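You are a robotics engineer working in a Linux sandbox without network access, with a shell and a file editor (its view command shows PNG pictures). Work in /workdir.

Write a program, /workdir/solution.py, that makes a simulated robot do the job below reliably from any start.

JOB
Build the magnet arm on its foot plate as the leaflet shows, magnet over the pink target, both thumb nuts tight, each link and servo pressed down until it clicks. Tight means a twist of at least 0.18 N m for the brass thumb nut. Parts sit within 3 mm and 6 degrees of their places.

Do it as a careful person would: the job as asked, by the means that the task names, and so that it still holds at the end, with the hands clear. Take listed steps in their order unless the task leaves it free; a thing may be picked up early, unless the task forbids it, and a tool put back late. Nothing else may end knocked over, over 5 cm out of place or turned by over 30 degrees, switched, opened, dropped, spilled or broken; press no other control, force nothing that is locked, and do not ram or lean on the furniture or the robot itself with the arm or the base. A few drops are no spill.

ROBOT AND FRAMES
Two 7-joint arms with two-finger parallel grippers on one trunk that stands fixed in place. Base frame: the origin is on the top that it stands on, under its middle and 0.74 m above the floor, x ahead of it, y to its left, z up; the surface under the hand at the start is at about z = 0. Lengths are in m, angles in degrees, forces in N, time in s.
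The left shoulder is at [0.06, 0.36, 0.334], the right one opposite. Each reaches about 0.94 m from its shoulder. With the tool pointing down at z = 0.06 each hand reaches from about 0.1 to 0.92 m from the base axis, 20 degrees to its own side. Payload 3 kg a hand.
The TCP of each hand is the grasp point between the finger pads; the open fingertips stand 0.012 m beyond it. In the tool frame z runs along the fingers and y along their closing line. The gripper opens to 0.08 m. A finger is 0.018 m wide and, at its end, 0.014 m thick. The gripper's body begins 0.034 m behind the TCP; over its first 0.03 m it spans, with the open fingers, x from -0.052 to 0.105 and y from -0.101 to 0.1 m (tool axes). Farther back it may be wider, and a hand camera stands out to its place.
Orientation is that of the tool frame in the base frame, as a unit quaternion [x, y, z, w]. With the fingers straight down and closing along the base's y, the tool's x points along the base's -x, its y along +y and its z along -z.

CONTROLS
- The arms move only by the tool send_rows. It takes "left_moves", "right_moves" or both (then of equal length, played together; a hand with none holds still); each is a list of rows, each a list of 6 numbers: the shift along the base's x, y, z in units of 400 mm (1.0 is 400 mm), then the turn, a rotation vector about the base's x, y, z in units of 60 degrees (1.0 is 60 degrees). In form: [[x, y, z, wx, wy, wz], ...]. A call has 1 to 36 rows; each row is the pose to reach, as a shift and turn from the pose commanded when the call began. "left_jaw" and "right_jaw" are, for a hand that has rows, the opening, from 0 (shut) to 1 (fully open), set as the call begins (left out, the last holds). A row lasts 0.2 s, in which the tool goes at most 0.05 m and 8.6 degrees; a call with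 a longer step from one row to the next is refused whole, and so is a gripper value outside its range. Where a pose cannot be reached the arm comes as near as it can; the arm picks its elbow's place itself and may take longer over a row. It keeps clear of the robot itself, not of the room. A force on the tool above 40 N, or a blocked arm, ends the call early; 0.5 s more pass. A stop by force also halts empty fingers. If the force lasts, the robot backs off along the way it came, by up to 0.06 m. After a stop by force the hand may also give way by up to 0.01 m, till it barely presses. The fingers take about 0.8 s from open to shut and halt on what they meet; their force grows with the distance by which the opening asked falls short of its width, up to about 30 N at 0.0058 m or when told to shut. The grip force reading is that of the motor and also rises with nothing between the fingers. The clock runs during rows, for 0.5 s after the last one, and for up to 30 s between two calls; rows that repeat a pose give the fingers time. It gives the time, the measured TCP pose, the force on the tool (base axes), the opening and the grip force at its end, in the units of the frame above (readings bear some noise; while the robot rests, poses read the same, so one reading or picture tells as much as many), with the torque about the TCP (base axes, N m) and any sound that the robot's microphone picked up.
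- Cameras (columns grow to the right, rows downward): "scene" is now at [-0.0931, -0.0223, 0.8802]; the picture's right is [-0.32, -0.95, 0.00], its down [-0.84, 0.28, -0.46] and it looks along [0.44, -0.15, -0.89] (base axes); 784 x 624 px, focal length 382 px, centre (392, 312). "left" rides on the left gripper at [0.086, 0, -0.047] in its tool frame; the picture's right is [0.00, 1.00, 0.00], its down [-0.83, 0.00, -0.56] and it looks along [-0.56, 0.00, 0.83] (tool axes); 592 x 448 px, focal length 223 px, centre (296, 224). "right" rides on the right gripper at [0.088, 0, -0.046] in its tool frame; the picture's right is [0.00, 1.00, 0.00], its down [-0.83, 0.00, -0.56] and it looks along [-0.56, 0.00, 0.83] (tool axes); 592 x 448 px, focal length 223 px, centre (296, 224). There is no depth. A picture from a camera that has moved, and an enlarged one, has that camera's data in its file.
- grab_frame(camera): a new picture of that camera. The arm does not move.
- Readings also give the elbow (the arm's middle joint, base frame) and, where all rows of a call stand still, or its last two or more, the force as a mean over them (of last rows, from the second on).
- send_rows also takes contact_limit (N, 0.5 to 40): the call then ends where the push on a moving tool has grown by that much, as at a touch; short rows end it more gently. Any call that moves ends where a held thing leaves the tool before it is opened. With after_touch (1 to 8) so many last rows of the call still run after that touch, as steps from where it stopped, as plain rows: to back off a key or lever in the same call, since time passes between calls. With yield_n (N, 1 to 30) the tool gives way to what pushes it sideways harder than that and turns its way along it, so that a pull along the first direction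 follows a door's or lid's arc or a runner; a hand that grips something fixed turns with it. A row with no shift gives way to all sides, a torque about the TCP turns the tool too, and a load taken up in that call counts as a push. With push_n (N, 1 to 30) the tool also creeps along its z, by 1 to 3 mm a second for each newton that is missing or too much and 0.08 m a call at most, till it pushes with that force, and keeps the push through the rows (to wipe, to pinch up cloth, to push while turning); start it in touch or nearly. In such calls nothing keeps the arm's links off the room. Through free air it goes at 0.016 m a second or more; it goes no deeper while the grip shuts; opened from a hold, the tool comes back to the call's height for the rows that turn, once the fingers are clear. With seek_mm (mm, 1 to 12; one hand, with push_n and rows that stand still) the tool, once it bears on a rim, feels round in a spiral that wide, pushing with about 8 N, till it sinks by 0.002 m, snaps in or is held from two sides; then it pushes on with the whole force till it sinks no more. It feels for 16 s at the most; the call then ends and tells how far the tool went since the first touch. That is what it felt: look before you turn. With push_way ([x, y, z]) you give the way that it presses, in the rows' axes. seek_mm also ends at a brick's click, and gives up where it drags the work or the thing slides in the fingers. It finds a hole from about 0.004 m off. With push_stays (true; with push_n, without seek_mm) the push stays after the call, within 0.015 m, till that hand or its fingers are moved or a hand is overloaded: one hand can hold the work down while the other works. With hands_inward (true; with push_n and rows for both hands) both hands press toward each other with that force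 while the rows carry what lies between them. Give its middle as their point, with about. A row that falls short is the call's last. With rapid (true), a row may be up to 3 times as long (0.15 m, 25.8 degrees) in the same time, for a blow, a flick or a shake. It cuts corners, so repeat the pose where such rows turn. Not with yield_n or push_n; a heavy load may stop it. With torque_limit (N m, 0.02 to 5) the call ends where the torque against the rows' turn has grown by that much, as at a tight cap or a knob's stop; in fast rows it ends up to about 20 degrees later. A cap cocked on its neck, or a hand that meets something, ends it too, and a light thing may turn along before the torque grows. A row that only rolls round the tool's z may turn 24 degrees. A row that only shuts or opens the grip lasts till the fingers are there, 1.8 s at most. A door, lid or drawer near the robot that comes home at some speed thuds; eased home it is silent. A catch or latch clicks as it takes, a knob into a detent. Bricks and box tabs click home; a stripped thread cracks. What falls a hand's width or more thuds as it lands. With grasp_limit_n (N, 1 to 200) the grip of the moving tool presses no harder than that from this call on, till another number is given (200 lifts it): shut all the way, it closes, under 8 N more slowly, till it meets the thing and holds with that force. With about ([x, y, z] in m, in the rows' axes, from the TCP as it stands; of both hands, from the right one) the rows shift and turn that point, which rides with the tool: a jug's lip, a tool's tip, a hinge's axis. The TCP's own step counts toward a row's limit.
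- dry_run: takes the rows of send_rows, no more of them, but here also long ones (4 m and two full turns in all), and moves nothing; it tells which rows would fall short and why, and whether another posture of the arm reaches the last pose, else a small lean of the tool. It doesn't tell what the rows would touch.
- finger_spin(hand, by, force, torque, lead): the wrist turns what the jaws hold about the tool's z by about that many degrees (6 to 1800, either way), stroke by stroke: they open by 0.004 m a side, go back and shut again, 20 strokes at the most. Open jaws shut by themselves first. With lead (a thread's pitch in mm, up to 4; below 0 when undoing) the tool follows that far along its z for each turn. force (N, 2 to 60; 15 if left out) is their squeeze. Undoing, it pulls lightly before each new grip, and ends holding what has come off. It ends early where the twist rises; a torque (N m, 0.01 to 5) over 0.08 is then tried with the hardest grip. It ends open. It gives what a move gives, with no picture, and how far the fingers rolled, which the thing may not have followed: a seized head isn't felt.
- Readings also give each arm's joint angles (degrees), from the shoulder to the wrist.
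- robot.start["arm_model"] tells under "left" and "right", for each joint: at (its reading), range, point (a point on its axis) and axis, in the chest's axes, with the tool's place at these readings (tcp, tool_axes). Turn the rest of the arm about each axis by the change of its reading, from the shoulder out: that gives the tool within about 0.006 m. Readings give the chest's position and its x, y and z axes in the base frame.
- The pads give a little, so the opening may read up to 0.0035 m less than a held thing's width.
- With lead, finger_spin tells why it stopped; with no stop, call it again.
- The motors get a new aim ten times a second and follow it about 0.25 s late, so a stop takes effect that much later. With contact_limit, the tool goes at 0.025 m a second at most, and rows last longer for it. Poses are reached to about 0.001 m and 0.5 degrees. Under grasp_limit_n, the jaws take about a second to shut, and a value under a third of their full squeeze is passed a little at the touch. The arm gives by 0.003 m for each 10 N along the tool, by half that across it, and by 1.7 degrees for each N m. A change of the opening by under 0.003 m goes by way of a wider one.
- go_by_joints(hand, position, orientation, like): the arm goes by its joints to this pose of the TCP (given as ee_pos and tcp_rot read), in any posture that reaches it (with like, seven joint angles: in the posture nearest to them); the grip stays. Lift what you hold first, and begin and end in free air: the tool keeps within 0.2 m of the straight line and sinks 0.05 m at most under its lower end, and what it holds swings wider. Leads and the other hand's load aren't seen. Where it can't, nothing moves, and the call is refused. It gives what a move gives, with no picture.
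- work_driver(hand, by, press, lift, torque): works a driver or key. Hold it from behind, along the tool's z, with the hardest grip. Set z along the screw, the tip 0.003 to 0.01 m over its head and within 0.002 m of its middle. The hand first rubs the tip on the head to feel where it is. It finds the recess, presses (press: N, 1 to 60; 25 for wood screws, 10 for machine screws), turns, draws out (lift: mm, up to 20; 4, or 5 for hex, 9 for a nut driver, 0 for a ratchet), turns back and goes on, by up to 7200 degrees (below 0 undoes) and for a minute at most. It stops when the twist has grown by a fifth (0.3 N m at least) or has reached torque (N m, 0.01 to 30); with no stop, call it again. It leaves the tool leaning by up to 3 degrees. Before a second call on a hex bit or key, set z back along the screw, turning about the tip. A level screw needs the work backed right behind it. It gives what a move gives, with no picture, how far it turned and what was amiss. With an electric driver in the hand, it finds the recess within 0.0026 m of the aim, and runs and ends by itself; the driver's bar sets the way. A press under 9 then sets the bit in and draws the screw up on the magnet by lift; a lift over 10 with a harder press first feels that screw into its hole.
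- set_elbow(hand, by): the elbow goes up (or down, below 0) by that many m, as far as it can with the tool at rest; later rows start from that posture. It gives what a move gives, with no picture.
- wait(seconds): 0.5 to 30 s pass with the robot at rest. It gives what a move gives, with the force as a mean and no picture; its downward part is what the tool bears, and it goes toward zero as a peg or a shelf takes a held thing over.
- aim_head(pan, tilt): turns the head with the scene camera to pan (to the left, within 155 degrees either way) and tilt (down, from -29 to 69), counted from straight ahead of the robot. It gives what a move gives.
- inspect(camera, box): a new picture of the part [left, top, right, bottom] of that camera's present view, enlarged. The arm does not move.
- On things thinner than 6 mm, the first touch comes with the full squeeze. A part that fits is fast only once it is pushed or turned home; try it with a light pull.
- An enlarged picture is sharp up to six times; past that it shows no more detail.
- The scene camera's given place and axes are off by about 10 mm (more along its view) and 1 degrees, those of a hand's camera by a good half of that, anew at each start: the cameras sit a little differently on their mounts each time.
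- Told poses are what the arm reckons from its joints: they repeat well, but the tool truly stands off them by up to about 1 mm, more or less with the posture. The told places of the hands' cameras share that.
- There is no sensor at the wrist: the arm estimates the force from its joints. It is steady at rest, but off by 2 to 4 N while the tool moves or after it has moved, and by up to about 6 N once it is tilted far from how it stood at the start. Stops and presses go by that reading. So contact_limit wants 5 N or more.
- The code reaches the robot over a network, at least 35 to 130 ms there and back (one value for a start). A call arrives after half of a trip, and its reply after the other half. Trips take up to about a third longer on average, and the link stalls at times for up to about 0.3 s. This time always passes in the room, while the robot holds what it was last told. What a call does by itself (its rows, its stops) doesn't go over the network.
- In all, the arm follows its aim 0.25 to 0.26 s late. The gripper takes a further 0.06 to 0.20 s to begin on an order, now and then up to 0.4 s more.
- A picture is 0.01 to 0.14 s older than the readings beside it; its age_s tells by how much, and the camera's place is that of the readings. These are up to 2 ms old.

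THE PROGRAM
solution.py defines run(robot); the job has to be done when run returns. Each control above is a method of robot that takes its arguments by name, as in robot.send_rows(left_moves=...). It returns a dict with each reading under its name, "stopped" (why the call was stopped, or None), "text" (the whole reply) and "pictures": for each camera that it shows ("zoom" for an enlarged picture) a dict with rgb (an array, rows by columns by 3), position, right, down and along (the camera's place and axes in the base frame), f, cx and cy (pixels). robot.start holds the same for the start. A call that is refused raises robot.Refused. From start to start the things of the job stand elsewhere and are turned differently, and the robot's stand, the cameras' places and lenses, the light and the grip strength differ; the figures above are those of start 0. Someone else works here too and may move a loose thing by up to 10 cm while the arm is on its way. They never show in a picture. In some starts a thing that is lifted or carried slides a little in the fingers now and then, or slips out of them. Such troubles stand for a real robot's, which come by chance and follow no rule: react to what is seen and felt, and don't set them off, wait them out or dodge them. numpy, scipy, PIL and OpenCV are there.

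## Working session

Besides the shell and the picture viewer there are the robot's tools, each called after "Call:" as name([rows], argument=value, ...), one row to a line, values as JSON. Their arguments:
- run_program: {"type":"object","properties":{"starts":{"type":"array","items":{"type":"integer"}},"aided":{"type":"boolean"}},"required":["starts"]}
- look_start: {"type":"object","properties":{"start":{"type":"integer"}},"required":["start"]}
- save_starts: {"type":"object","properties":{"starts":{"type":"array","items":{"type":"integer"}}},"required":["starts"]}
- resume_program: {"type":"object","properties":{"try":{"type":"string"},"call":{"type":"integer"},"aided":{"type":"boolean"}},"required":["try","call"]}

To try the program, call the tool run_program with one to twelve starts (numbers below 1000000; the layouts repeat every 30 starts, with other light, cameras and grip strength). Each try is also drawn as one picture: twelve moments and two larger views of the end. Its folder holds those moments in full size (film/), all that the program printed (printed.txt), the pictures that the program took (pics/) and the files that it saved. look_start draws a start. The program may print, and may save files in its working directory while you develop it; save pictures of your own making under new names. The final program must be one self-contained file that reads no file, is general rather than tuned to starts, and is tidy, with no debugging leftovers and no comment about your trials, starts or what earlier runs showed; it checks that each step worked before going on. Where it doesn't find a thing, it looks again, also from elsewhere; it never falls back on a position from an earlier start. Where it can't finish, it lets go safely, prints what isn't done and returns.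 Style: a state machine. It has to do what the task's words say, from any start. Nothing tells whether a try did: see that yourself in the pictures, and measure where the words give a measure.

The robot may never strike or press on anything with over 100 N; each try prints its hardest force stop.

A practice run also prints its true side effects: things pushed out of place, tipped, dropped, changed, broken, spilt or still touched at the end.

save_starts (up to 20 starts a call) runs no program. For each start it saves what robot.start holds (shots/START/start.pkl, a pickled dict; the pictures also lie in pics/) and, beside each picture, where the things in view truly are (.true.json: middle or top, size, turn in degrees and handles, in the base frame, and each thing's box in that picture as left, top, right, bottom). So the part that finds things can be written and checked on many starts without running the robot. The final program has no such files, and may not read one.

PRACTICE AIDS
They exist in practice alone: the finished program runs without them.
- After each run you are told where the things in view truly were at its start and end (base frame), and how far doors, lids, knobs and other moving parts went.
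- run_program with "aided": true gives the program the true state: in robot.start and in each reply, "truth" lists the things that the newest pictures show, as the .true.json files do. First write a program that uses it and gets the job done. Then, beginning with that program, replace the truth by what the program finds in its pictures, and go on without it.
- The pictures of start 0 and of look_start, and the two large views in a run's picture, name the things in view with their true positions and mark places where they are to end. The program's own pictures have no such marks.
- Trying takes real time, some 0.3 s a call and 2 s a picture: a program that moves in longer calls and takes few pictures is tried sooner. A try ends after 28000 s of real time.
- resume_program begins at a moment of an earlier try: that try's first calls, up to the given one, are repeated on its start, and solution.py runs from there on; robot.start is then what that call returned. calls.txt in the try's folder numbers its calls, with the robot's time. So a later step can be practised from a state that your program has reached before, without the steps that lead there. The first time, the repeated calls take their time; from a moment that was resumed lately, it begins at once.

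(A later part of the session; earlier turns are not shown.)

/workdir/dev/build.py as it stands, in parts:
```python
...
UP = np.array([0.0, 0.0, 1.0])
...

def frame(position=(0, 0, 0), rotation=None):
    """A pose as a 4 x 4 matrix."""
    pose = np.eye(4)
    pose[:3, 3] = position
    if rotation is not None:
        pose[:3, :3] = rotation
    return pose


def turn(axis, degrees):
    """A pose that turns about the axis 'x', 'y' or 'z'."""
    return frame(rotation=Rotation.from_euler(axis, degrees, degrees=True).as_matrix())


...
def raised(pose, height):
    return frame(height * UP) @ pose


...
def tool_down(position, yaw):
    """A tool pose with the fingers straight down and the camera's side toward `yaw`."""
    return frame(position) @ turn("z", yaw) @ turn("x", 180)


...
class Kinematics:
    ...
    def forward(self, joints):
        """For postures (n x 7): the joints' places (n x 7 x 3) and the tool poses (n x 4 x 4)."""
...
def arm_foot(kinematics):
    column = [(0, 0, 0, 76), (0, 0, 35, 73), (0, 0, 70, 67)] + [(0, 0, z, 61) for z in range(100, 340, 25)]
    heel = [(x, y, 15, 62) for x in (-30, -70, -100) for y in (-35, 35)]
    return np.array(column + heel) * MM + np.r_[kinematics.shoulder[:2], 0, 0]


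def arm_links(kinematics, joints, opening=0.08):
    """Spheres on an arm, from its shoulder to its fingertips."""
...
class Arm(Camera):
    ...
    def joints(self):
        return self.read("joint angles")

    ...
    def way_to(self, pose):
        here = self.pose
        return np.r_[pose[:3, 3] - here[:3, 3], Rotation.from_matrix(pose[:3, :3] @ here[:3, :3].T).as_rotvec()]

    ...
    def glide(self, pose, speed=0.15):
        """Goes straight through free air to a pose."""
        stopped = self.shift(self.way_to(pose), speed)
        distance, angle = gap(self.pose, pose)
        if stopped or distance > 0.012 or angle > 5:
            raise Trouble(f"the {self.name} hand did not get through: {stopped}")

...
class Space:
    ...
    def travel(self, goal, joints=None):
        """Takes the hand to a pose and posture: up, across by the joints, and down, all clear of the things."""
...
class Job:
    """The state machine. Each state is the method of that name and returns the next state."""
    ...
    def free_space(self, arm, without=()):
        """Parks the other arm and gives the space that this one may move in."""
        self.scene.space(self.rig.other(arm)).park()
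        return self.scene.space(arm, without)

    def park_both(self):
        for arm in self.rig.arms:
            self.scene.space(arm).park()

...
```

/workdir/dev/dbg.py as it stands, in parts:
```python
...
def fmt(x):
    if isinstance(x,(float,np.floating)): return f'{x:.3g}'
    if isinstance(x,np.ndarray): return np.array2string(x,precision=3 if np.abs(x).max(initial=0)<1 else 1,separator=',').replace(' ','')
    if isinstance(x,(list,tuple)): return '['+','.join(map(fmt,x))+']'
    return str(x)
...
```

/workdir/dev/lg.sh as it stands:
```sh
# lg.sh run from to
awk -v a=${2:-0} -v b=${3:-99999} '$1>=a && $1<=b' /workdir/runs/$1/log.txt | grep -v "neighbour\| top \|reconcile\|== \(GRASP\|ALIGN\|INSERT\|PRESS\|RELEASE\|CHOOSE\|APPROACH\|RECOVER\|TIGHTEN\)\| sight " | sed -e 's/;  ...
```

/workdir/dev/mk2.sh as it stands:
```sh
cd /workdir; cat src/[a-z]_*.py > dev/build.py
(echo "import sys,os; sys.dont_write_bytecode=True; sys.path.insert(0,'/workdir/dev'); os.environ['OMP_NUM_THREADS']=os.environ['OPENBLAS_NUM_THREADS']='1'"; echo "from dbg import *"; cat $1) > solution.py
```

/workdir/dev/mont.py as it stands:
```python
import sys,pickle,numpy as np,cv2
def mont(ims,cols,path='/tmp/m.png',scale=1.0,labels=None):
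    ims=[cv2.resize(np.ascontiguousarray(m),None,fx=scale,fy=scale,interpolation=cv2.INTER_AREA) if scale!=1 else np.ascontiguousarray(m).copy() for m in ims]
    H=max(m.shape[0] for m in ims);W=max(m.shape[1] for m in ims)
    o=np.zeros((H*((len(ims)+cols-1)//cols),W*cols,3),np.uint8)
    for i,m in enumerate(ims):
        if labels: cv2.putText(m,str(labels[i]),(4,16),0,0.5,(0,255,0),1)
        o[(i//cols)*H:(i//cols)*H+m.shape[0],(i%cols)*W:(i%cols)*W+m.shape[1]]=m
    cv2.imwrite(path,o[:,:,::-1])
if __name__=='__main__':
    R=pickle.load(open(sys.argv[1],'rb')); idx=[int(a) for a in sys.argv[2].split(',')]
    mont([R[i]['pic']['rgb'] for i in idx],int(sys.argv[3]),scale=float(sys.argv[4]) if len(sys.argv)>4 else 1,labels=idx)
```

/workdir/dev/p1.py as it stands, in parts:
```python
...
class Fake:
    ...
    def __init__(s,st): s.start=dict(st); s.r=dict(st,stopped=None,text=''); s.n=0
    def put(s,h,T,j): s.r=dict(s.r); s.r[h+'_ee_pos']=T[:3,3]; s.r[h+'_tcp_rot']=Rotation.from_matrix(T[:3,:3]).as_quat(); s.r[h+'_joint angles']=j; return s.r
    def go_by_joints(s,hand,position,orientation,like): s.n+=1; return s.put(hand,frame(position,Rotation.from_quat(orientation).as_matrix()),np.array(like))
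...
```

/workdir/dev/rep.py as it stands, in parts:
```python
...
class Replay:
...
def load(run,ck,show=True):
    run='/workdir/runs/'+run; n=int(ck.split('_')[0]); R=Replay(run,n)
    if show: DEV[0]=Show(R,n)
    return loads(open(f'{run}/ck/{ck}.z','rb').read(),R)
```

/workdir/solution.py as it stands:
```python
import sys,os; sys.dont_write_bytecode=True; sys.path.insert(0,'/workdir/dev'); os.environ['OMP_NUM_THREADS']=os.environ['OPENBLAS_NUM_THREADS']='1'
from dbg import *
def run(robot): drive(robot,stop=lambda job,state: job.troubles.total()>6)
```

```bash
cd /workdir; sh dev/lg.sh 019_start3 80 250 200
```

```text
81 127s fit right base servo 0.66 n983 x4.4 tilt 0.3 err [-0.542,-0.3,0.147] yaw -0.0 moved [-0.1,0.1,0.4,-5.2,-1.5,-0.3]
81 127s PLAN nut left grip 0 yaw 0 lean 0 cost 2.4 from [0.271,-0.017] to [0.354,0.122,0.049]
88 139s fit left nut 0.77 n326 x7.6 tilt 0.2 err [-0.7,-1.9,0.3] yaw 9.8
90 141s fit left nut 0.84 n327 x10.3 tilt 0.3 err [-0.8,-1.9,1.] yaw 9.8
92 144s down off [0.202,-0.001,-0.069] 0.3deg F [-1.,0.5,2.2] T [-0.06,-0.07,0.3] w 39.9
93 146s shut off [0.102,-0.001,0.031] 0.4deg F [-0.2,0.9,1.3] T [-0.08,0.01,0.23] w 24.8 0.026
96 149s fit left nut 0.71 n243 x4.9 tilt 0.5 err [-0.2,-1.7,1.2] yaw 9.8 moved [-1.6,-0.,-0.4,3.9,10.9,17.6]
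96 149s fit left foot plate 0.81 n993 x2.1 tilt 0.1 moved [1.4,-0.1,0.4,-0.4,-1.,-3.7]
99 152s fit left nut 0.79 n243 x10.8 tilt 0.4 err [0.5,-1.9,0.5] yaw 9.8 truetilt 1 moved [0.3,0.,1.1,2.3,-2.3,-1.8]
104 156s over off [0.5,0.,11.9] rot [-0.226,0.23,-0.839] F [-1.8,1.,0.9] T [-0.11,-0.17,0.1] w 24.8
105 158s send_rows {contact_limit: 6} row 6 (left hand): TOUCH
105 158s mouth off [-0.3,0.5,5.] rot [-0.144,0.15,-0.839] F [-1.1,-0.1,2.6] T [0.03,-0.09,0.24] w 24.8
106 223s finger_spin {hand: left, by: np.float64(1080.0), force: 15, torque: 0.25, lead: 0.8} None fingers rolled: 1080.0
106 223s spun off [-0.2,2.1,0.] 0.6deg F [-0.9,0.4,0.6] T [0.,0.12,0.23] w 38.8 0.00477
108 285s finger_spin {hand: left, by: np.float64(1080.0), force: 15, torque: 0.25, lead: 0.8} None fingers rolled: 900.0
108 285s spun off [-0.1,2.4,0.] 0.5deg F [-0.4,-0.5,2.] T [0.1,0.03,0.07] w 38.8 0.00467
110 355s finger_spin {hand: left, by: np.float64(1080.0), force: 15, torque: 0.25, lead: 0.8} None fingers rolled: 900.0
110 355s spun off [0.2,2.3,0.] 0.1deg F [0.1,0.8,1.2] T [-0.25,0.03,0.12] w 39.2 0.00817
112 424s finger_spin {hand: left, by: np.float64(1080.0), force: 15, torque: 0.25, lead: 0.8} None fingers rolled: 900.0
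112 424s spun off [-0.8,4.9,0.] 0.6deg F [0.5,-0.4,2.] T [-0.01,0.03,0.05] w 39.9 0.00937
114 488s finger_spin {hand: left, by: np.float64(1080.0), force: 15, torque: 0.25, lead: 0.8} None fingers rolled: 900.0
114 488s spun off [-0.,2.9,0.] 0.1deg F [-0.4,-0.4,1.5] T [0.06,-0.08,0.] w 38.8 0.0103
115 489s TROUBLE the nut does not get tight
117 491s == SEARCH 
226 671s PLAN nut right grip 0 yaw 0 lean 0 cost 3.1 from [0.245,0.124] to [0.354,0.122,0.049]
235 685s fit right nut 0.76 n332 x7.3 tilt 0.1 err [-0.001,-0.335,0.501] yaw 0.2
237 687s fit right nut 0.76 n327 x9.3 tilt 0.3 err [-0.639,-0.176,0.546] yaw 0.2
239 690s down off [0.391,-0.04,-0.046] 0.4deg F [-0.8,0.3,-1.1] T [0.05,-0.01,0.16] w 39.5
240 691s shut off [0.391,-0.04,0.154] 0.5deg F [-0.8,0.6,-1.1] T [0.08,-0.03,0.16] w 25.2 0.026
242 695s go_by_joints {hand: right} stopped (right hand): the held thing left the tool; the commanded pose is now the measured one
242 695s TROUBLE the nut slipped out of the right hand
244 698s == SEARCH 
```

```bash
cd /workdir; for s in 0 5; do echo "--- $s"; sh dev/lg.sh 019_start$s | grep "finger_spin\|spun\|tried\|mouth off.*w 2[45]" | sed 's/{hand.*lead: 0.8}//' | cut -c1-150; done
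```

```text
--- 0
111 155s mouth off [0.3,-0.,6.5] rot [0.065,-0.082,0.58] F [0.8,0.5,-0.2] T [-0.25,-0.09,0.11] w 24.7
112 221s finger_spin  None fingers rolled: 1080.0
112 221s spun off [0.623,-0.139,0.] 1.0deg F [0.3,0.4,-1.7] T [-0.11,-0.16,0.01] w 39.0 0.00444
114 286s finger_spin  None fingers rolled: 920.0
114 286s spun off [0.523,-0.539,-0.358] 0.8deg F [-0.2,0.2,-0.5] T [-0.13,-0.07,0.11] w 39.0 0.000642
117 291s tried off [0.823,0.061,0.542] 23.4deg F [5.5,-1.,-1.6] T [-0.14,0.07,0.02] w 24.7
118 324s finger_spin  the twist at the wrist rose to the torque asked for fingers rolled: 175.0
118 324s spun off [0.323,-0.339,-0.258] 0.5deg F [0.5,1.7,-0.4] T [-0.08,-0.02,0.09] w 39.1 0.000742
121 327s tried off [0.323,-0.439,-0.358] 0.4deg F [1.4,1.9,-0.6] T [-0.07,-0.11,-0.11] w 25.3
172 395s mouth off [0.5,-0.1,8.6] rot [-0.1,-0.4,-1.3] F [0.5,0.4,0.] T [-0.03,0.09,0.14] w 24.9
174 464s finger_spin  None fingers rolled: 1080.0
174 464s spun off [-0.365,-0.531,0.] 0.7deg F [0.1,-0.1,-0.2] T [0.13,-0.02,0.05] w 39.0 0.00536
176 527s finger_spin  None fingers rolled: 910.0
176 527s spun off [-0.465,-0.631,0.] 0.8deg F [-1.,0.5,-1.8] T [-0.07,-0.1,-0.05] w 39.0 0.00456
178 561s finger_spin  the twist at the wrist rose to the torque asked for fingers rolled: 191.0
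178 561s spun off [0.035,-0.031,0.] 0.6deg F [-0.3,0.4,1.8] T [-0.14,-0.06,0.09] w 39.0 0.00436
181 564s tried off [0.035,-0.131,0.1] 1.4deg F [0.4,-1.4,1.3] T [-0.16,-0.02,0.03] w 24.7
--- 5
148 220s mouth off [0.1,0.5,6.3] rot [0.066,0.333,0.225] F [1.5,-0.6,1.] T [0.03,0.32,0.04] w 24.8
149 285s finger_spin  None fingers rolled: 1080.0
149 285s spun off [0.205,-0.367,0.] 0.4deg F [-0.1,-0.7,1.2] T [-0.02,0.13,-0.17] w 38.7 0.0054
151 348s finger_spin  None fingers rolled: 900.0
151 348s spun off [0.505,-0.567,0.] 0.1deg F [-0.1,0.1,-0.2] T [-0.2,-0.04,0.04] w 38.7 0.0042
153 410s finger_spin  None fingers rolled: 444.0
153 410s spun off [-0.595,-0.667,0.] 0.2deg F [1.3,0.,0.6] T [-0.06,0.21,0.01] w 39.1 0.0033
155 468s finger_spin  the twist at the wrist rose to the torque asked for fingers rolled: 306.0
155 468s spun off [0.305,-0.267,0.] 0.0deg F [0.5,0.2,0.5] T [-0.18,0.07,0.01] w 39.7 0.0021
158 472s tried off [0.405,-0.267,0.] 1.1deg F [1.1,1.,-0.1] T [-0.08,0.18,-0.08] w 24.8
178 495s mouth off [0.,0.1,5.4] rot [-0.1,-0.2,1.1] F [1.7,0.7,0.6] T [-0.03,0.22,-0.1] w 24.8
179 562s finger_spin  None fingers rolled: 1080.0
179 562s spun off [0.757,-0.36,0.] 0.5deg F [1.7,0.3,-0.6] T [-0.13,0.33,0.03] w 38.7 0.00524
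181 627s finger_spin  None fingers rolled: 920.0
181 627s spun off [0.5,-1.2,0.] 0.8deg F [0.,0.3,-1.2] T [-0.06,0.02,0.18] w 38.7 0.00284
183 677s finger_spin  the twist at the wrist rose to the torque asked for fingers rolled: 398.0
183 677s spun off [0.557,-0.56,0.] 0.1deg F [0.2,0.1,-0.5] T [-0.04,0.14,-0.04] w 39.7 0.00174
186 680s tried off [0.257,-0.76,0.2] 1.9deg F [1.1,-0.9,-0.5] T [-0.04,0.,-0.15] w 24.8
```

```bash
cd /workdir; sh dev/lg.sh 019_start0 272 330 200; echo; sh dev/lg.sh 019_start5 20 30;  sh dev/lg.sh 019_start5 112 122; sh dev/lg.sh 019_start5 189 215 ; sh dev/lg.sh 019_start5 310 345; grep " top " runs/019_start3/log.txt | awk '$1>244' | awk '{print $1,$4,$9}' | tr '\n' ';' | cut -c1-1500
```

```text
273 670s down off [0.537,-0.373,-0.525] 0.4deg F [0.7,-1.2,-0.6] T [0.18,-0.21,0.2] w 44.1
274 671s shut off [0.737,-0.473,-0.525] 0.3deg F [0.4,-0.5,0.2] T [0.18,-0.28,0.13] w 29.6 0.03
277 674s refused go_by_joints
277 674s TROUBLE go_by_joints was refused: it found no way there; nothing moved
283 685s fit right elbow servo 0.77 n282 x3.9 tilt 0.8 err [-0.371,-0.48,0.971] yaw 0.3 truetilt 1 moved [0.2,0.,-1.3,1.8,-11.5,-1.4]
283 685s fit right red link 0.80 n374 x2.1 tilt 0.0 err [-0.622,-0.541,0.3] yaw 0.0 moved [0.535,-0.134,0.9,-0.322,0.185,-0.146]
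286 688s fit right elbow servo 0.70 n283 x6.7 tilt 0.3 err [-0.3,0.2,1.3] yaw 0.2 truetilt 1 moved [-0.,-0.1,-0.1,0.8,2.6,1.7]
287 689s over off [-0.1,0.1,15.3] rot [-0.239,0.3,0.103] F [0.,0.3,-1.7] T [-0.06,-0.31,-0.01] w 29.6
288 690s mouth off [-0.5,-0.1,6.5] rot [-0.239,0.3,0.103] F [0.6,1.4,-1.6] T [-0.14,-0.29,0.03] w 29.6
289 692s send_rows {contact_limit: 6} row 3 (right hand): TOUCH heard: snap
289 692s slide off [0.1,0.4,1.8] rot [-0.239,0.187,0.089] F [1.1,-0.1,-2.3] T [0.19,-0.24,-0.02] w 29.6
292 695s fit right elbow servo 0.79 n326 x6.7 tilt 0.8 err [-1.,-0.8,0.8] yaw 0.1 moved [-0.3,0.1,1.,-14.4,1.1,1.8]
292 695s PLAN yellow link left grip 4 yaw 180 lean -30 cost 12.2 from [0.237,-0.32] to [0.354,-0.211,0.206]
301 710s fit left yellow link 0.87 n1270 x3.4 tilt 0.2 err [0.5,1.5,0.4] yaw 0.3
302 712s TROUBLE the left hand did not get through: 
304 715s == SEARCH 
304 715s PLAN yellow link left grip 15 yaw 180 lean 0 cost 12.9 from [0.238,-0.318] to [0.354,-0.211,0.206]
306 717s refused go_by_joints
306 717s TROUBLE go_by_joints was refused: it found no way there; nothing moved
308 719s == SEARCH 
308 719s PLAN yellow link left grip 14 yaw 0 lean 0 cost 17.6 from [0.238,-0.318] to [0.354,-0.211,0.206]
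310 721s refused go_by_joints
310 721s TROUBLE go_by_joints was refused: it found no way there; nothing moved
312 724s == SEARCH 
312 724s PLAN yellow link left grip 19 yaw 180 lean -15 cost 19.1 from [0.238,-0.318] to [0.354,-0.211,0.206]
318 730s fit left yellow link 0.86 n1248 x3.1 tilt 0.3 err [0.4,1.6,0.3] yaw 0.3
319 732s TROUBLE the left hand did not get through: 
321 734s == SEARCH 
321 734s PLAN yellow link left grip 10 yaw 0 lean 30 cost 23.1 from [0.238,-0.318] to [0.354,-0.211,0.206]
323 737s refused go_by_joints
323 737s TROUBLE go_by_joints was refused: it found no way there; nothing moved
325 739s == SEARCH 
325 739s PLAN yellow link right grip 16 yaw 0 lean 15 cost 23.4 from [0.238,-0.318] to [0.354,-0.211,0.206]
328 747s TROUBLE there is no clear way for the right arm

22 37s fit right foot plate 0.45 n1219 x2.9 tilt 3.1 
24 39s fit right foot plate 0.34 n1031 x1.7 tilt 2.1 
26 43s fit right foot plate 0.74 n2876 x2.0 tilt 0.3 
28 49s fit right foot plate 0.66 n2878 x2.1 tilt 0.4 
28 49s TROUBLE the right camera does not show the foot plate well
28 49s == CALIBRATE 
30 53s fit right foot plate 0.74 n879 x2.6 tilt 0.2 
113 171s fit right base servo 0.65 n841 x4.0 tilt 0.3 err [-0.329,0.39,0.146] yaw -0.1 moved [0.6,0.1,0.5,-1.4,-4.5,0.1]
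113 171s PLAN nut left grip 0 yaw 0 lean 0 cost 2.1 from [0.394,0.116] to [0.354,-0.027,0.049]
120 184s fit left nut 0.19 n333 x7.6 tilt 0.8 err [-1.8,-0.8,0.9] yaw -1.4
120 184s TROUBLE the nut is not where it was
122 187s == SEARCH 
189 682s fit right nut 0.79 n322 x9.4 tilt 0.5 err [0.221,0.028,0.258] yaw 9.5 moved [0.3,0.6,0.9,-7.3,-5.7,-112.5]
189 682s PLAN grey turntable right grip 33 yaw 155 lean 0 cost 17.7 from [0.359,0.032] to [0.354,-0.07,0.053]
193 688s fit right grey turntable 0.67 n1052 x5.2 tilt 0.4 err [0.033,-0.223,0.047] yaw -0.6
195 690s fit right grey turntable 0.70 n1007 x6.4 tilt 0.5 err [-0.204,-0.424,0.123] yaw -0.4
197 693s send_rows {contact_limit: 9} row 7 (right hand): TOUCH
197 693s down off [-0.2,-0.9,8.7] 0.4deg F [1.9,-0.7,1.] T [-0.03,0.49,0.06] w 68.8
197 693s TROUBLE the fingers met something over the grey turntable
199 696s == SEARCH 
203 700s PLAN grey turntable left grip 33 yaw 155 lean 0 cost 17.8 from [0.359,0.032] to [0.354,-0.07,0.053]
208 710s fit left grey turntable 0.65 n1048 x5.2 tilt 0.4 err [-1.3,-1.,0.] yaw -0.6
208 710s TROUBLE there is no room to grasp the grey turntable
210 714s == SEARCH 
210 714s PLAN grey turntable left grip 3 yaw 180 lean 15 cost 16.3 from [0.358,0.031] to [0.354,-0.07,0.053]
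214 718s fit left grey turntable 0.68 n1115 x5.3 tilt 0.6 err [-1.8,-0.9,0.1] yaw -0.6
312 833s over off [0.4,0.2,14.9] rot [-0.28,-0.074,0.221] F [2.8,-1.9,-1.] T [0.32,0.3,-0.21] w 29.8
313 835s mouth off [-0.1,0.3,6.4] rot [-0.28,-0.189,0.22] F [-0.2,-0.2,1.8] T [-0.04,0.03,-0.11] w 29.8
314 836s send_rows {contact_limit: 6} row 3 (left hand): TOUCH heard: snap
314 836s slide off [-0.261,-0.35,0.929] rot [-0.165,-0.075,0.221] F [0.3,-0.5,1.5] T [0.09,-0.11,-0.11] w 29.5
317 839s fit left elbow servo 0.64 n338 x7.0 tilt 0.5 err [-2.2,-0.5,0.3] yaw 0.4 moved [-0.3,0.1,0.8,0.5,8.2,-6.]
317 839s PLAN yellow link left grip 0 yaw 180 lean 0 cost 4.4 from [0.153,-0.184] to [0.354,-0.111,0.206]
321 846s fit left yellow link 0.78 n1204 x2.7 tilt 1.2 err [-2.3,-0.8,0.5] yaw 0.3
322 848s TROUBLE the left hand did not get through: 
324 850s == SEARCH 
324 850s PLAN yellow link left grip 7 yaw 0 lean 0 cost 11.4 from [0.153,-0.184] to [0.354,-0.111,0.206]
332 861s fit left yellow link 0.86 n994 x2.6 tilt 1.2 err [-2.2,-0.6,0.9] yaw 0.3
333 863s TROUBLE the left hand did not get through: 
335 865s == SEARCH 
335 865s PLAN yellow link left grip 1 yaw 180 lean 15 cost 11.4 from [0.153,-0.184] to [0.354,-0.111,0.206]
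343 876s fit left yellow link 0.82 n1180 x2.6 tilt 1.0 err [-1.4,-2.1,0.6] yaw 0.3
344 878s TROUBLE the left hand did not get through: 
248 scene 0.67;279 left 0.21;289 right 0.29;
```

```bash
cd /workdir/dev; cat > calls.py <<'EOF'
from rep import *
R=Replay('/workdir/runs/'+sys.argv[1],0)
for n in range(int(sys.argv[2]),int(sys.argv[3])+1):
    _,c,a,r=R.rec[n]; h=a.get('hand') or next((k[:-6] for k in a if k.endswith('_moves')),None)
    if not h: print(n,c); continue
    s=f'{n} {c[:5]} {h[0]} '
    if c=='go_by_joints': s+=fmt(np.array(a['position']))+' like '+str(np.round(a['like']).astype(int))
    elif c=='send_rows': s+=f"{len(a[h+'_moves'])}x"+fmt(np.array(a[h+'_moves'][-1])*np.repeat([400,60],3))
    if r: s+=' -> '+fmt(np.array(r[h+'_ee_pos']))+str(np.round(r[h+'_joint angles']).astype(int))+' '+' '.join(l for l in r['text'].splitlines() if 'short' in l or 'reach' in l or 'limit' in l)[:200]
    else: s+=' REFUSED'
    print(' '.join(s.split()))
EOF
python -B calls.py 019_start0 274 322; python -B calls.py 019_start5 313 323; python -B -c "
from rep import *
j=load('019_start0','0_SURVEY'); print(j.rig.arms[0].kinematics.low,j.rig.arms[0].kinematics.high)"
```

```text
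274 send_ r 1x[0.,0.,0.,0.,0.,0.] -> [0.204,-0.52,0.033][ 31 26 -39 166 128 4 -21]
275 send_ r 3x[0.,0.,25.,0.,0.,0.] -> [0.203,-0.52,0.059][ 28 16 -38 168 123 -4 -19]
276 send_ r 2x[0.,0.,40.,0.,0.,0.] -> [0.203,-0.52,0.098][ 3 3 -20 166 133 -17 -38]
277 go_by r [0.437,-0.413,0.14] like [ 13 -6 -14 161 91 11 -77] REFUSED
278 send_ r 23x[0.,0.,180.1,0.,0.,0.] -> [0.203,-0.52,0.187][-50 -15 20 161 164 -33 -84] right hand out of reach, approached as far as the arm can: row 12 (row 12: joint 5, 6 at its end (1 is at the shoulder); short by 0.005 m and 0.0 degrees)
279 go_by r [0.383,-0.557,0.229] like [ -30 -17 14 158 125 -8 -101] -> [0.383,-0.557,0.228][ -30 -17 14 157 129 -8 -106]
280 go_by r [0.518,-0.391,0.282] like [ -9 -19 9 155 85 17 -119] -> [0.518,-0.391,0.282][ -10 -19 9 155 86 17 -119]
281 go_by r [0.468,-0.202,0.29] like [ 11 -21 4 152 46 42 -136] -> [0.468,-0.202,0.29][ 10 -21 5 152 47 42 -137]
282 go_by r [0.355,-0.17,0.278] like [ 31 -23 -2 149 7 67 -154] -> [0.354,-0.171,0.278][ 32 -23 -2 149 7 67 -154]
283 inspect
284 send_ r 1x[-0.372,-0.022,-0.164,-0.265,-0.719,-0.251] -> [0.354,-0.17,0.278][ 32 -24 -2 150 7 66 -153]
285 send_ r 3x[-0.5,-0.5,-40.1,0.2,0.2,0.4] -> [0.354,-0.171,0.237][ 32 -20 -2 153 7 60 -155]
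286 inspect
287 send_ r 1x[-0.3,0.3,-4.5,-0.3,0.1,-0.1] -> [0.354,-0.17,0.233][ 32 -19 -2 153 7 59 -154]
288 send_ r 6x[-0.,-0.,-9.,0.,0.,0.] -> [0.353,-0.171,0.224][ 32 -18 -2 154 7 58 -155]
289 send_ r 3x[-0.,-0.,-9.5,0.,0.,0.] -> [0.354,-0.17,0.219][ 32 -18 -2 154 7 56 -155]
290 send_ r 1x[0.,0.,0.,0.,0.,0.] -> [0.353,-0.17,0.219][ 32 -17 -2 154 8 57 -155]
291 send_ r 4x[12.7,0.3,48.4,0.,0.,0.] -> [0.366,-0.17,0.268][ 32 -20 -3 148 6 65 -154]
292 inspect
293 go_by r [0.421,-0.36,0.62] like [ 0 -28 0 104 0 104 0] -> [0.421,-0.36,0.62][ 0 -28 0 104 0 104 0]
294 send_ l 1x[0.,0.,0.,0.,0.,0.] -> [0.421,0.36,0.62][ 0 -29 0 104 0 104 0]
295 go_by l [0.523,0.148,0.488] like [ 31 -16 -6 115 0 71 3] -> [0.523,0.148,0.488][ 32 -16 -7 115 -1 70 3]
296 go_by l [0.436,-0.09,0.343] like [ 63 -2 -13 126 -1 37 5] -> [0.436,-0.09,0.343][ 60 -2 -10 126 -1 37 5]
297 go_by l [0.213,-0.214,0.218] like [ 94 11 -19 137 -1 3 8] -> [0.212,-0.213,0.218][ 95 11 -20 137 -2 2 8]
298 send_ l 4x[0.2,-0.2,-100.2,0.1,0.2,-0.] -> [0.212,-0.213,0.117][ 86 25 -10 136 2 -11 6]
299 send_ l 2x[0.3,-41.,-19.5,0.1,0.1,-0.1] -> [0.213,-0.247,0.102][ 86 31 -9 129 2 -9 7] left hand out of reach, approached as far as the arm can: row 2 (row 2: the arm would meet the robot's body; short by 0.009 m and 0.0 degrees)
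300 grab_frame
301 inspect
302 send_ l 3x[10.1,-29.7,-46.4,0.4,0.5,0.] -> [0.213,-0.246,0.102][ 86 31 -9 129 2 -9 7] left hand out of reach, approached as far as the arm can: row 1 (row 1: the arm would meet the robot's body; short by 0.019 m and 0.0 degrees)
303 send_ l 1x[0.,0.,0.,0.,0.,0.] -> [0.213,-0.246,0.102][ 86 31 -9 129 2 -9 7]
304 send_ l 4x[-8.9,23.7,43.1,0.,0.,0.] -> [0.204,-0.224,0.145][ 89 22 -12 135 2 -6 7]
305 send_ l 1x[0.,0.,0.,0.,0.,0.] -> [0.204,-0.224,0.145][ 89 22 -12 135 2 -6 7]
306 go_by l [0.192,-0.251,0.104] like [ 72 29 5 120 -8 19 12] REFUSED
307 send_ l 1x[0.,0.,0.,0.,0.,0.] -> [0.204,-0.224,0.145][ 89 22 -12 135 2 -6 7]
308 send_ l 4x[-8.5,23.4,43.4,0.,0.,0.] -> [0.196,-0.2,0.189][ 97 13 -20 140 1 -2 8]
309 send_ l 1x[0.,0.,0.,0.,0.,0.] -> [0.196,-0.2,0.189][ 97 13 -20 140 1 -2 8]
310 go_by l [0.218,-0.263,0.108] like [ 55 36 22 105 -19 43 -162] REFUSED
311 send_ l 1x[0.,0.,0.,0.,0.,0.] -> [0.196,-0.2,0.189][ 97 13 -20 140 1 -2 8]
312 send_ l 4x[-8.5,23.4,43.4,0.,0.,0.] -> [0.188,-0.177,0.232][112 3 -37 144 -16 3 21]
313 send_ l 1x[0.,0.,0.,0.,0.,0.] -> [0.188,-0.177,0.232][111 3 -36 144 -15 4 20]
314 go_by l [0.21,-0.201,0.147] like [ 77 18 -2 131 -3 16 8] -> [0.21,-0.201,0.147][ 76 17 -1 131 -4 16 8]
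315 send_ l 1x[-0.6,0.3,-20.5,0.2,-0.,0.1] -> [0.209,-0.201,0.127][ 76 20 -1 131 -4 14 10]
316 send_ l 2x[1.,-39.9,-19.9,-0.2,-0.1,-0.3] -> [0.21,-0.238,0.108][ 77 27 -1 123 -4 15 10]
317 grab_frame
318 inspect
319 send_ l 3x[4.4,-14.3,-49.4,-0.1,0.,0.2] -> [0.21,-0.238,0.108][ 77 27 -1 123 -4 15 10] left hand out of reach, approached as far as the arm can: row 1 (row 1: the arm would meet the robot's body; short by 0.017 m and 0.0 degrees)
320 send_ l 1x[0.,0.,0.,0.,0.,0.] -> [0.21,-0.238,0.108][ 77 27 -1 123 -4 15 10]
321 send_ l 4x[-4.3,12.,48.4,0.,0.,0.] -> [0.206,-0.226,0.156][ 76 19 0 127 -4 19 10]
322 send_ l 1x[0.,0.,0.,0.,0.,0.] -> [0.206,-0.226,0.156][ 76 19 0 127 -4 20 10]
313 send_ l 6x[-0.,-0.,-9.,0.,0.,0.] -> [0.353,-0.07,0.223][ 49 4 7 132 -1 44 -124]
314 send_ l 3x[-0.,-0.,-9.4,0.,0.,0.] -> [0.353,-0.071,0.218][ 49 4 7 132 -1 43 -124]
315 send_ l 1x[0.,0.,0.,0.,0.,0.] -> [0.353,-0.071,0.217][ 49 4 7 132 -1 43 -124]
316 send_ l 4x[-0.8,0.4,50.,0.,0.,0.] -> [0.352,-0.07,0.268][ 48 -1 8 130 0 50 -125]
317 inspect
318 send_ l 1x[0.,0.,0.,0.,0.,0.] -> [0.352,-0.07,0.267][ 48 -1 8 130 0 50 -125]
319 go_by l [0.135,-0.17,0.107] like [ 80 19 2 132 1 28 52] -> [0.135,-0.17,0.107][ 81 19 1 132 2 28 52]
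320 grab_frame
321 inspect
322 send_ l 3x[-1.7,-2.3,-49.5,0.8,-0.,0.1] -> [0.134,-0.171,0.099][ 81 20 1 131 2 27 52] left hand out of reach, approached as far as the arm can: row 1 (row 1: the arm would meet the robot's body; short by 0.008 m and 0.0 degrees)
323 send_ l 1x[0.,0.,0.,0.,0.,0.] -> [0.134,-0.171,0.099][ 81 20 1 131 2 27 52]
[-164.  -99. -164.    6. -164.  -33. -209.] [164.  99. 164. 174. 164. 179. 119.]
```

```bash
cd /workdir/dev; cat > a.py <<'EOF'
from rep import *
j=load('019_start0','0_SURVEY'); K=j.rig.arms[0].kinematics
for J in ([86,31,-9,129,2,-9,7],[77,27,-1,123,-4,15,10],[81,20,1,131,2,27,52],[72,29,5,120,-8,19,12],[55,36,22,105,-19,43,-162]):
    P,T=K.forward(J); print(J); print(np.round(P[0][[2,3,4,6]],3).tolist(),T[0][:3,3].round(3),T[0][:3,0].round(2),T[0][:3,2].round(2))
    A=arm_links(K,np.array(J),.043)
    for n,B in (('mast',MAST),('foot',arm_foot(j.rig.arms[1].kinematics)),('parked',arm_links(j.rig.arms[1].kinematics,PARKED))):
        D=cdist(A[:,:3],B[:,:3])-A[:,3:]-B[:,3]; a,b=np.unravel_index(D.argmin(),D.shape); print('   ',n,round(D.min(),3),A[a].round(3),B[b].round(3))
R=Replay('/workdir/runs/019_start0',0); print(R.rec[302][3]['text'])
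EOF
python -B a.py
```

```text
[86, 31, -9, 129, 2, -9, 7]
[[0.071, 0.198, 0.605], [0.089, 0.129, 0.563], [0.158, -0.072, 0.233], [0.192, -0.197, 0.183]] [ 0.21 -0.24  0.1 ] [-0.29  0.82 -0.5 ] [ 0.17 -0.46 -0.87]
    mast 0.079 [0.13 0.01 0.36 0.07] [-0.04  0.    0.33  0.03]
    foot 0.039 [ 0.13 -0.23  0.16  0.04] [ 0.06 -0.36  0.15  0.06]
    parked 0.09 [ 0.13 -0.23  0.16  0.04] [ 0.06 -0.29  0.33  0.07]
[77, 27, -1, 123, -4, 15, 10]
[[0.092, 0.22, 0.616], [0.11, 0.149, 0.578], [0.176, -0.106, 0.287], [0.199, -0.216, 0.206]] [ 0.21 -0.24  0.11] [-0.33  0.91 -0.26] [ 0.09 -0.25 -0.97]
    mast 0.104 [0.14 0.02 0.43 0.07] [-0.05  0.    0.39  0.03]
    foot 0.03 [ 0.14 -0.25  0.18  0.04] [ 0.06 -0.36  0.17  0.06]
    parked 0.069 [ 0.14 -0.25  0.18  0.04] [ 0.06 -0.29  0.33  0.07]
[81, 20, 1, 131, 2, 27, 52]
[[0.077, 0.253, 0.631], [0.087, 0.177, 0.603], [0.122, -0.079, 0.307], [0.135, -0.17, 0.203]] [ 0.13 -0.17  0.1 ] [-0.88  0.47 -0.  ] [-0.02 -0.04 -1.  ]
    mast 0.066 [ 0.11 -0.    0.4   0.07] [-0.05  0.    0.36  0.03]
    foot 0.028 [ 0.1  -0.23  0.18  0.04] [ 0.06 -0.36  0.17  0.06]
    parked 0.064 [ 0.1  -0.23  0.18  0.04] [ 0.06 -0.29  0.33  0.07]
[72, 29, 5, 120, -8, 19, 12]
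[[0.107, 0.214, 0.61], [0.123, 0.144, 0.571], [0.174, -0.12, 0.285], [0.19, -0.228, 0.199]] [ 0.2  -0.25  0.1 ] [-0.31  0.93 -0.21] [ 0.05 -0.21 -0.98]
    mast 0.108 [0.15 0.01 0.43 0.07] [-0.05  0.    0.39  0.03]
    foot 0.016 [ 0.12 -0.26  0.17  0.04] [ 0.06 -0.36  0.17  0.06]
    parked 0.068 [ 0.19 -0.2   0.22  0.06] [ 0.06 -0.29  0.33  0.07]
[55, 36, 22, 105, -19, 43, -162]
[[0.166, 0.208, 0.59], [0.177, 0.14, 0.545], [0.218, -0.176, 0.315], [0.223, -0.263, 0.207]] [ 0.22 -0.26  0.11] [ 0.35 -0.94 -0.01] [-0.    0.01 -1.  ]
    mast 0.157 [0.19 0.01 0.45 0.07] [-0.06  0.    0.41  0.03]
    foot 0.015 [ 0.16 -0.29  0.18  0.04] [ 0.06 -0.36  0.17  0.06]
    parked 0.063 [ 0.22 -0.18  0.32  0.07] [ 0.06 -0.29  0.33  0.07]
clock: 712.2
left_ee_pos: [0.2128, -0.2465, 0.1016]
left_tcp_rot: [0.553, 0.791, -0.148, 0.216]
left_ft_force: [-0.4, 2.3, 0.6]
left_wrist_torque: [-0.29, 0.14, -0.05]
left_grip_width: 0.0426
left_gripper_force: 0.0
left_joint angles: [85.9, 30.7, -9.1, 128.6, 2.3, -9.0, 7.1]
left_elbow: [0.09, 0.13, 0.5638]
left hand out of reach, approached as far as the arm can: row 1 (row 1: the arm would meet the robot's body; short by 0.019 m and 0.0 degrees)
right_ee_pos: [0.4208, -0.3599, 0.6201]
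right_tcp_rot: [0.001, 1.0, 0.001, 0.0]
right_ft_force: [-0.3, -0.1, -0.5]
right_wrist_torque: [0.11, -0.1, 0.05]
right_grip_width: 0.0416
right_gripper_force: 0.0
right_joint angles: [-0.4, -28.5, 0.2, 104.0, 0.2, 104.5, -0.1]
right_elbow: [-0.018, -0.3591, 0.6511]
left joints allow a turn about the tool's z of: [140.0, 0.0]
chest position: [-0.0001, 0.0001, 0.334]
chest axes: [[1.0, 0.0, 0.0], [0.0, 1.0, 0.0], [0.0, 0.0, 1.0]]
head pan, tilt: [0.0, 62.0]
```

View /workdir/runs/019_start3/film.png

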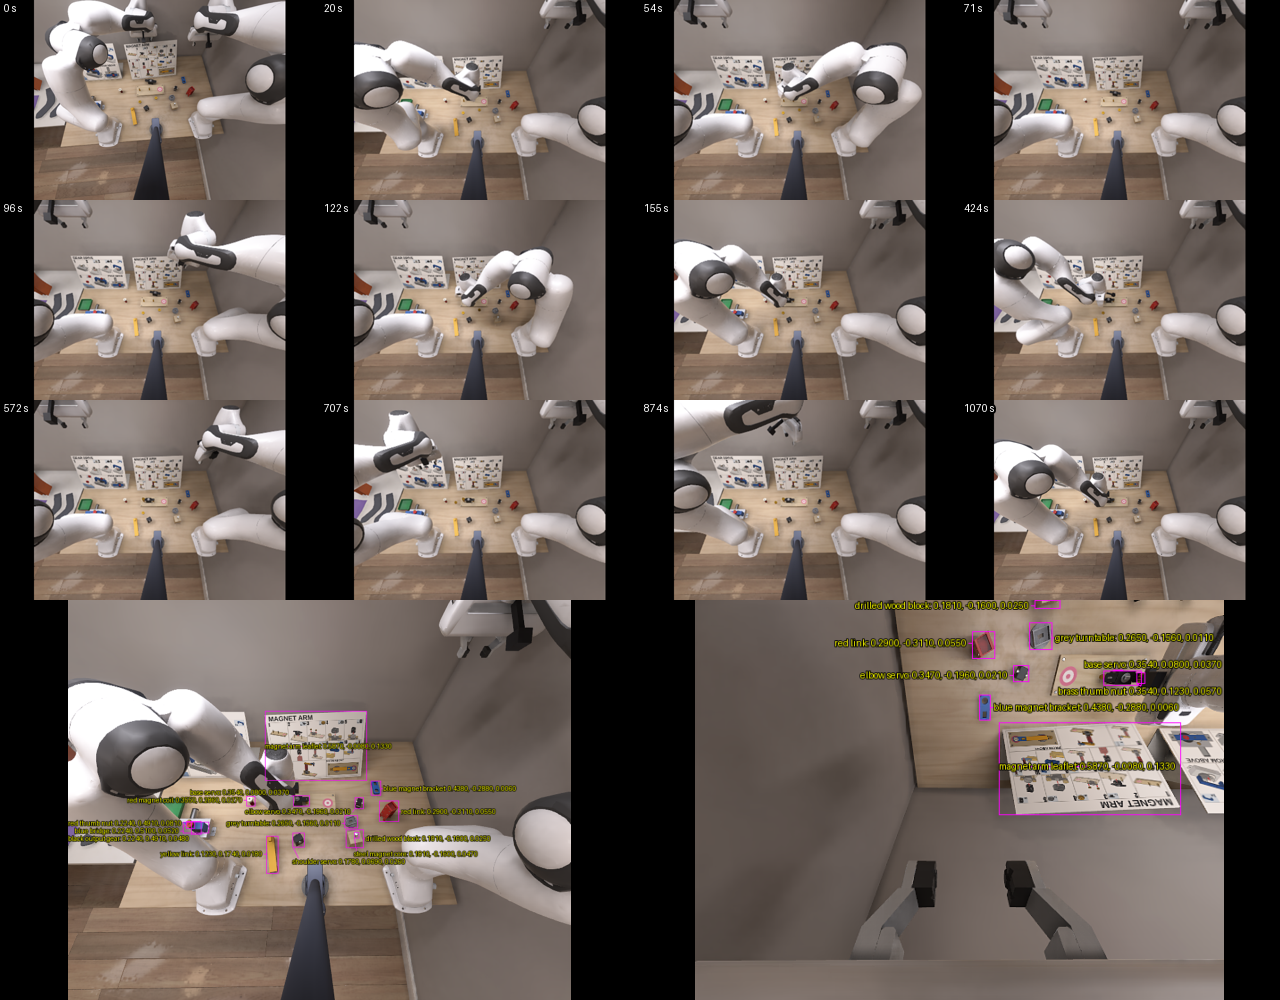

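```bash
cd /workdir; cat > dev/x2.py <<'EOF'
def run(robot):
    j=Job(robot); L,R=j.rig.arms; out=[]; rng=np.random.default_rng(int(abs(robot.start['left_ee_pos'][0])*1e4))
    for a in (L,R): a.glide(raised(a.pose,.08))
    j.park_both()
    for arm,centre,bearing in ((L,(.06,-.36),(20,85)),(L,(0,0),(-40,70)),(R,(.06,-.36),(-70,80)),(R,(0,0),(-70,40))):
        sp=j.free_space(arm)
        for k in range(5):
            b=rng.uniform(*bearing); d=turn('z',b)[:3,0]; c=np.r_[centre,0]
            try: sp.travel(tool_down(c+.31*d+.25*UP,rng.uniform(0,360)))
            except Trouble as e: print(e); continue
            here=arm.pose
            for m in range(8):
                for _ in range(20):
                    dy=rng.uniform(-150,150)
                    if -200<arm.joints[6]+dy<110: break
                z=rng.choice([.015,.03,.05,.1,.2]); lean=rng.choice([0,0,15,-15,30,-30]); d2=turn('z',b+rng.uniform(-15,15))[:3,0]
                P=[frame(c+r*d2+z*UP,(turn('z',dy)@here@turn('y',lean))[:3,:3]) for r in np.r_[.31,np.linspace(.28,.08,34)]]
                rows=(np.array([arm.way_to(p) for p in P])/np.repeat([.4,math.pi/3],3)).tolist()
                try: r=robot.dry_run(**{arm.name+'_moves':rows})
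                except robot.Refused as e: print(e); continue
                out.append((arm.name,centre,np.array(P),arm.joints,{k:v for k,v in r.items() if k!='pictures'}))
    pickle.dump(out,open('dry.pkl','wb')); print(len(out)); print(out[0][4]); print(out[50][4]['text'])
EOF
sh dev/mk2.sh dev/x2.py
```

```text
(no output)
```

Call:
run_program(starts=[0,3], aided=true)

```text
start 0: the program ran to its end; ended at 100 s after 188 calls; force stops 0; side effects: none; picture: runs/020_start0/film.png
truly, at the start (base frame, m): base servo middle [0.303, -0.005, 0.024], turned -155.0 degrees; red magnet coil middle [0.402, 0.169, 0.027], turned -78.0 degrees; steel magnet core middle [0.319, -0.598, 0.047], turned 117.0 degrees; brass thumb nut middle [0.458, -0.259, 0.008], turned -107.0 degrees; brass thumb nut middle [0.2, 0.061, 0.008], turned -145.0 degrees; grey turntable middle [0.439, -0.006, 0.011], turned -75.0 degrees; shoulder servo middle [0.2, -0.079, 0.026], turned 124.0 degrees; red link middle [0.429, -0.339, 0.055], turned -128.0 degrees; yellow link middle [0.238, -0.32, 0.018], turned -70.0 degrees; blue magnet bracket middle [0.355, -0.458, 0.006], turned -76.0 degrees; drilled wood block middle [0.319, -0.598, 0.025], turned -63.0 degrees; magnet arm leaflet middle [0.596, -0.276, 0.133], turned -89.0 degrees; gear drive leaflet middle [0.593, 0.25, 0.133], turned -90.0 degrees
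truly, at the end (base frame, m): base servo middle [0.303, -0.005, 0.024], turned -155.0 degrees; red magnet coil middle [0.402, 0.169, 0.027], turned -78.0 degrees; steel magnet core middle [0.319, -0.598, 0.047], turned 117.0 degrees; brass thumb nut middle [0.458, -0.259, 0.008], turned -107.0 degrees; brass thumb nut middle [0.2, 0.061, 0.008], turned -145.0 degrees; grey turntable middle [0.439, -0.006, 0.011], turned -75.0 degrees; shoulder servo middle [0.2, -0.079, 0.026], turned 124.0 degrees; red link middle [0.429, -0.339, 0.055], turned -128.0 degrees; yellow link middle [0.238, -0.32, 0.018], turned -70.0 degrees; blue magnet bracket middle [0.355, -0.458, 0.006], turned -76.0 degrees; red thumb nut middle [0.224, 0.241, 0.081], turned -90.0 degrees; black output gear middle [0.224, 0.241, 0.048], turned -90.0 degrees; blue bridge middle [0.224, 0.26, 0.052], turned -90.0 degrees; stripped brown gear middle [0.224, 0.279, 0.047], turned -90.0 degrees; gear drive leaflet middle [0.593, 0.25, 0.133], turned -90.0 degrees; green scrap tray middle [0.324, 0.388, 0.012], turned -90.0 degrees
the right hand cannot reach its goal
the right hand cannot reach its goal
144
{'stopped': None, 'text': "left hand would fall short: row 23, 24, 25, 26, 27, 28, 29, 30, 31, 32, 33, 34, 35 (row 23: the arm would meet the robot's body; short by 0.006 m and 0.0 degrees; no clear posture reaches the last pose from here)", 'left hand would fall short': "row 23, 24, 25, 26, 27, 28, 29, 30, 31, 32, 33, 34, 35 (row 23: the arm would meet the robot's body; short by 0.006 m and 0.0 degrees; no clear posture reaches the last pose from here)", 'truth': [{'name': 'base servo', 'centre': [0.303, -0.005, 0.024], 'size': [0.104, 0.032, 0.047], 'yaw': -155.0, 'tilt': 0, 'foot_top_z': [0.0,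 0.047]}, {'name': 'red magnet coil', 'centre': [0.402, 0.169, 0.027], 'size': [0.027, 0.027, 0.053], 'yaw': -78.0, 'tilt': 0, 'foot_top_z': [0.0, 0.053]}, {'name': 'steel magnet core', 'centre': [0.319, -0.598, 0.047], 'size': [0.013, 0.015, 0.086], 'yaw': 117.0, 'tilt': 0, 'foot_top_z': [0.004, 0.09]}, {'name': 'brass thumb nut', 'centre': [0.458, -0.259, 0.008], 'size': [0.026, 0.026, 0.016], 'yaw': -107.0, 'tilt': 0, 'foot_top_z': [0.0, 0.016]}, {'name': 'brass thumb nut', 'centre': [0.2, 0.061, 0.008], 'size': [0.026, 0.026, 0.016], 'yaw': -145.0, 'tilt': 0, 'foot_top_z': [0.0, 0.016]}, {'name': 'grey turntable', 'centre': [0.439, -0.006, 0.011], 'size': [0.055, 0.055, 0.021], 'yaw': -75.0, 'tilt': 0, 'foot_top_z': [0.0, 0.021]}, {'name': 'shoulder servo', 'centre': [0.2, -0.079, 0.026], 'size': [0.036, 0.037, 0.052], 'yaw': 124.0, 'tilt': 0, 'foot_top_z': [0.0, 0.052]}, {'name': 'red link', 'centre': [0.429, -0.339, 0.055], 'size': [0.036, 0.035, 0.109], 'yaw': -128.0, 'tilt': 0, 'foot_top_z': [0.0, 0.109]}, {'name': 'yellow link', 'centre': [0.238, -0.32, 0.018], 'size': [0.142, 0.029, 0.036], 'yaw': -70.0, 'tilt': 0, 'foot_top_z': [0.0, 0.036]}, {'name': 'blue magnet bracket', 'centre': [0.355, -0.458, 0.006], 'size': [0.069, 0.03, 0.012], 'yaw': -76.0, 'tilt': 0, 'foot_top_z': [0.0, 0.012]}, {'name': 'magnet arm leaflet', 'centre': [0.596, -0.276, 0.133], 'size': [0.42, 0.193, 0.265], 'yaw': -89.0, 'tilt': 0, 'foot_top_z': [0.0, 0.265]}]}
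left hand would fall short: row 34, 35 (row 34: the arm would meet the robot's body; short by 0.004 m and 0.0 degrees; no clear posture reaches the last pose from here; it does with the tool turned by [-10.0, 11.0, 0.0] degrees about the base axes)

start 3: the program ran to its end; ended at 91 s after 177 calls; force stops 0; side effects: none; picture: runs/020_start3/film.png
truly, at the start (base frame, m): base servo middle [0.433, 0.021, 0.024], turned -102.0 degrees; red magnet coil middle [0.355, 0.286, 0.027], turned -167.0 degrees; steel magnet core middle [0.181, -0.16, 0.047], turned 102.0 degrees; brass thumb nut middle [0.245, 0.124, 0.008], turned -5.0 degrees; brass thumb nut middle [0.272, -0.016, 0.008], turned 23.0 degrees; grey turntable middle [0.265, -0.156, 0.011], turned -70.0 degrees; shoulder servo middle [0.178, 0.069, 0.026], turned 122.0 degrees; red link middle [0.29, -0.311, 0.055], turned -151.0 degrees; elbow servo middle [0.347, -0.196, 0.021], turned -21.0 degrees; yellow link middle [0.123, 0.174, 0.018], turned 11.0 degrees; blue magnet bracket middle [0.438, -0.288, 0.006], turned -177.0 degrees; magnet arm leaflet middle [0.587, -0.008, 0.133], turned -86.0 degrees
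truly, at the end (base frame, m): base servo middle [0.433, 0.021, 0.024], turned -102.0 degrees; red magnet coil middle [0.355, 0.286, 0.027], turned -167.0 degrees; steel magnet core middle [0.188, -0.156, 0.047], turned 86.0 degrees; brass thumb nut middle [0.245, 0.124, 0.008], turned -5.0 degrees; brass thumb nut middle [0.272, -0.016, 0.008], turned 23.0 degrees; grey turntable middle [0.265, -0.156, 0.011], turned -70.0 degrees; shoulder servo middle [0.178, 0.069, 0.026], turned 122.0 degrees; red link middle [0.29, -0.311, 0.055], turned -151.0 degrees; elbow servo middle [0.347, -0.196, 0.021], turned -21.0 degrees; yellow link middle [0.123, 0.174, 0.018], turned 11.0 degrees; blue magnet bracket middle [0.438, -0.288, 0.006], turned -177.0 degrees; drilled wood block middle [0.189, -0.156, 0.025], turned -81.0 degrees; magnet arm leaflet middle [0.587, -0.008, 0.133], turned -86.0 degrees
's body; short by 0.003 m and 0.0 degrees; no clear posture reaches the last pose from here)", 'left hand would fall short': "row 15, 16, 17, 18, 19, 20, 21, 22, 23, 24, 25, 26, 27, 28, 29, 30, 31, 32, 33, 34, 35 (row 15: the arm would meet the robot's body; short by 0.003 m and 0.0 degrees; no clear posture reaches the last pose from here)", 'truth': [{'name': 'base servo', 'centre': [0.433, 0.021, 0.024], 'size': [0.104, 0.032, 0.047], 'yaw': -102.0, 'tilt': 0, 'foot_top_z': [0.0, 0.047]}, {'name': 'red magnet coil', 'centre': [0.355, 0.286, 0.027], 'size': [0.027, 0.027, 0.053], 'yaw': -167.0, 'tilt': 0, 'foot_top_z': [0.0, 0.053]}, {'name': 'steel magnet core', 'centre': [0.181, -0.16, 0.047], 'size': [0.013, 0.015, 0.086], 'yaw': 102.0, 'tilt': 0, 'foot_top_z': [0.004, 0.09]}, {'name': 'brass thumb nut', 'centre': [0.245, 0.124, 0.008], 'size': [0.026, 0.026, 0.016], 'yaw':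 -5.0, 'tilt': 0, 'foot_top_z': [0.0, 0.016]}, {'name': 'brass thumb nut', 'centre': [0.272, -0.016, 0.008], 'size': [0.026, 0.026, 0.016], 'yaw': 23.0, 'tilt': 0, 'foot_top_z': [0.0, 0.016]}, {'name': 'grey turntable', 'centre': [0.265, -0.156, 0.011], 'size': [0.055, 0.055, 0.021], 'yaw': -70.0, 'tilt': 0, 'foot_top_z': [0.0, 0.021]}, {'name': 'shoulder servo', 'centre': [0.178, 0.069, 0.026], 'size': [0.036, 0.037, 0.052], 'yaw': 122.0, 'tilt': 0, 'foot_top_z': [0.0, 0.052]}, {'name': 'red link', 'centre': [0.29, -0.311, 0.055], 'size': [0.036, 0.035, 0.109], 'yaw': -151.0, 'tilt': 0, 'foot_top_z': [0.0, 0.109]}, {'name': 'elbow servo', 'centre': [0.347, -0.196, 0.021], 'size': [0.03, 0.031, 0.042], 'yaw': -21.0, 'tilt': 0, 'foot_top_z': [0.0, 0.042]}, {'name': 'yellow link', 'centre': [0.123, 0.174, 0.018], 'size': [0.142, 0.029, 0.036], 'yaw': 11.0, 'tilt': 0, 'foot_top_z': [0.0, 0.036]}, {'name': 'blue magnet bracket', 'centre': [0.438, -0.288, 0.006], 'size': [0.069, 0.03, 0.012], 'yaw': -177.0, 'tilt': 0, 'foot_top_z': [0.0, 0.012]}, {'name': 'drilled wood block', 'centre': [0.181, -0.16, 0.025], 'size': [0.05, 0.05, 0.05], 'yaw': -78.0, 'tilt': 0, 'foot_top_z': [0.0, 0.05]}, {'name': 'magnet arm leaflet', 'centre': [0.587, -0.008, 0.133], 'size': [0.42, 0.193, 0.265], 'yaw': -86.0, 'tilt': 0, 'foot_top_z': [0.0, 0.265]}]}
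left hand would fall short: row 32, 33, 34, 35 (row 32: the arm would meet the robot's body; short by 0.004 m and 0.0 degrees; no clear posture reaches the last pose from here; it does with the tool turned by [5.0, 25.0, 15.0] degrees about the base axes)
```

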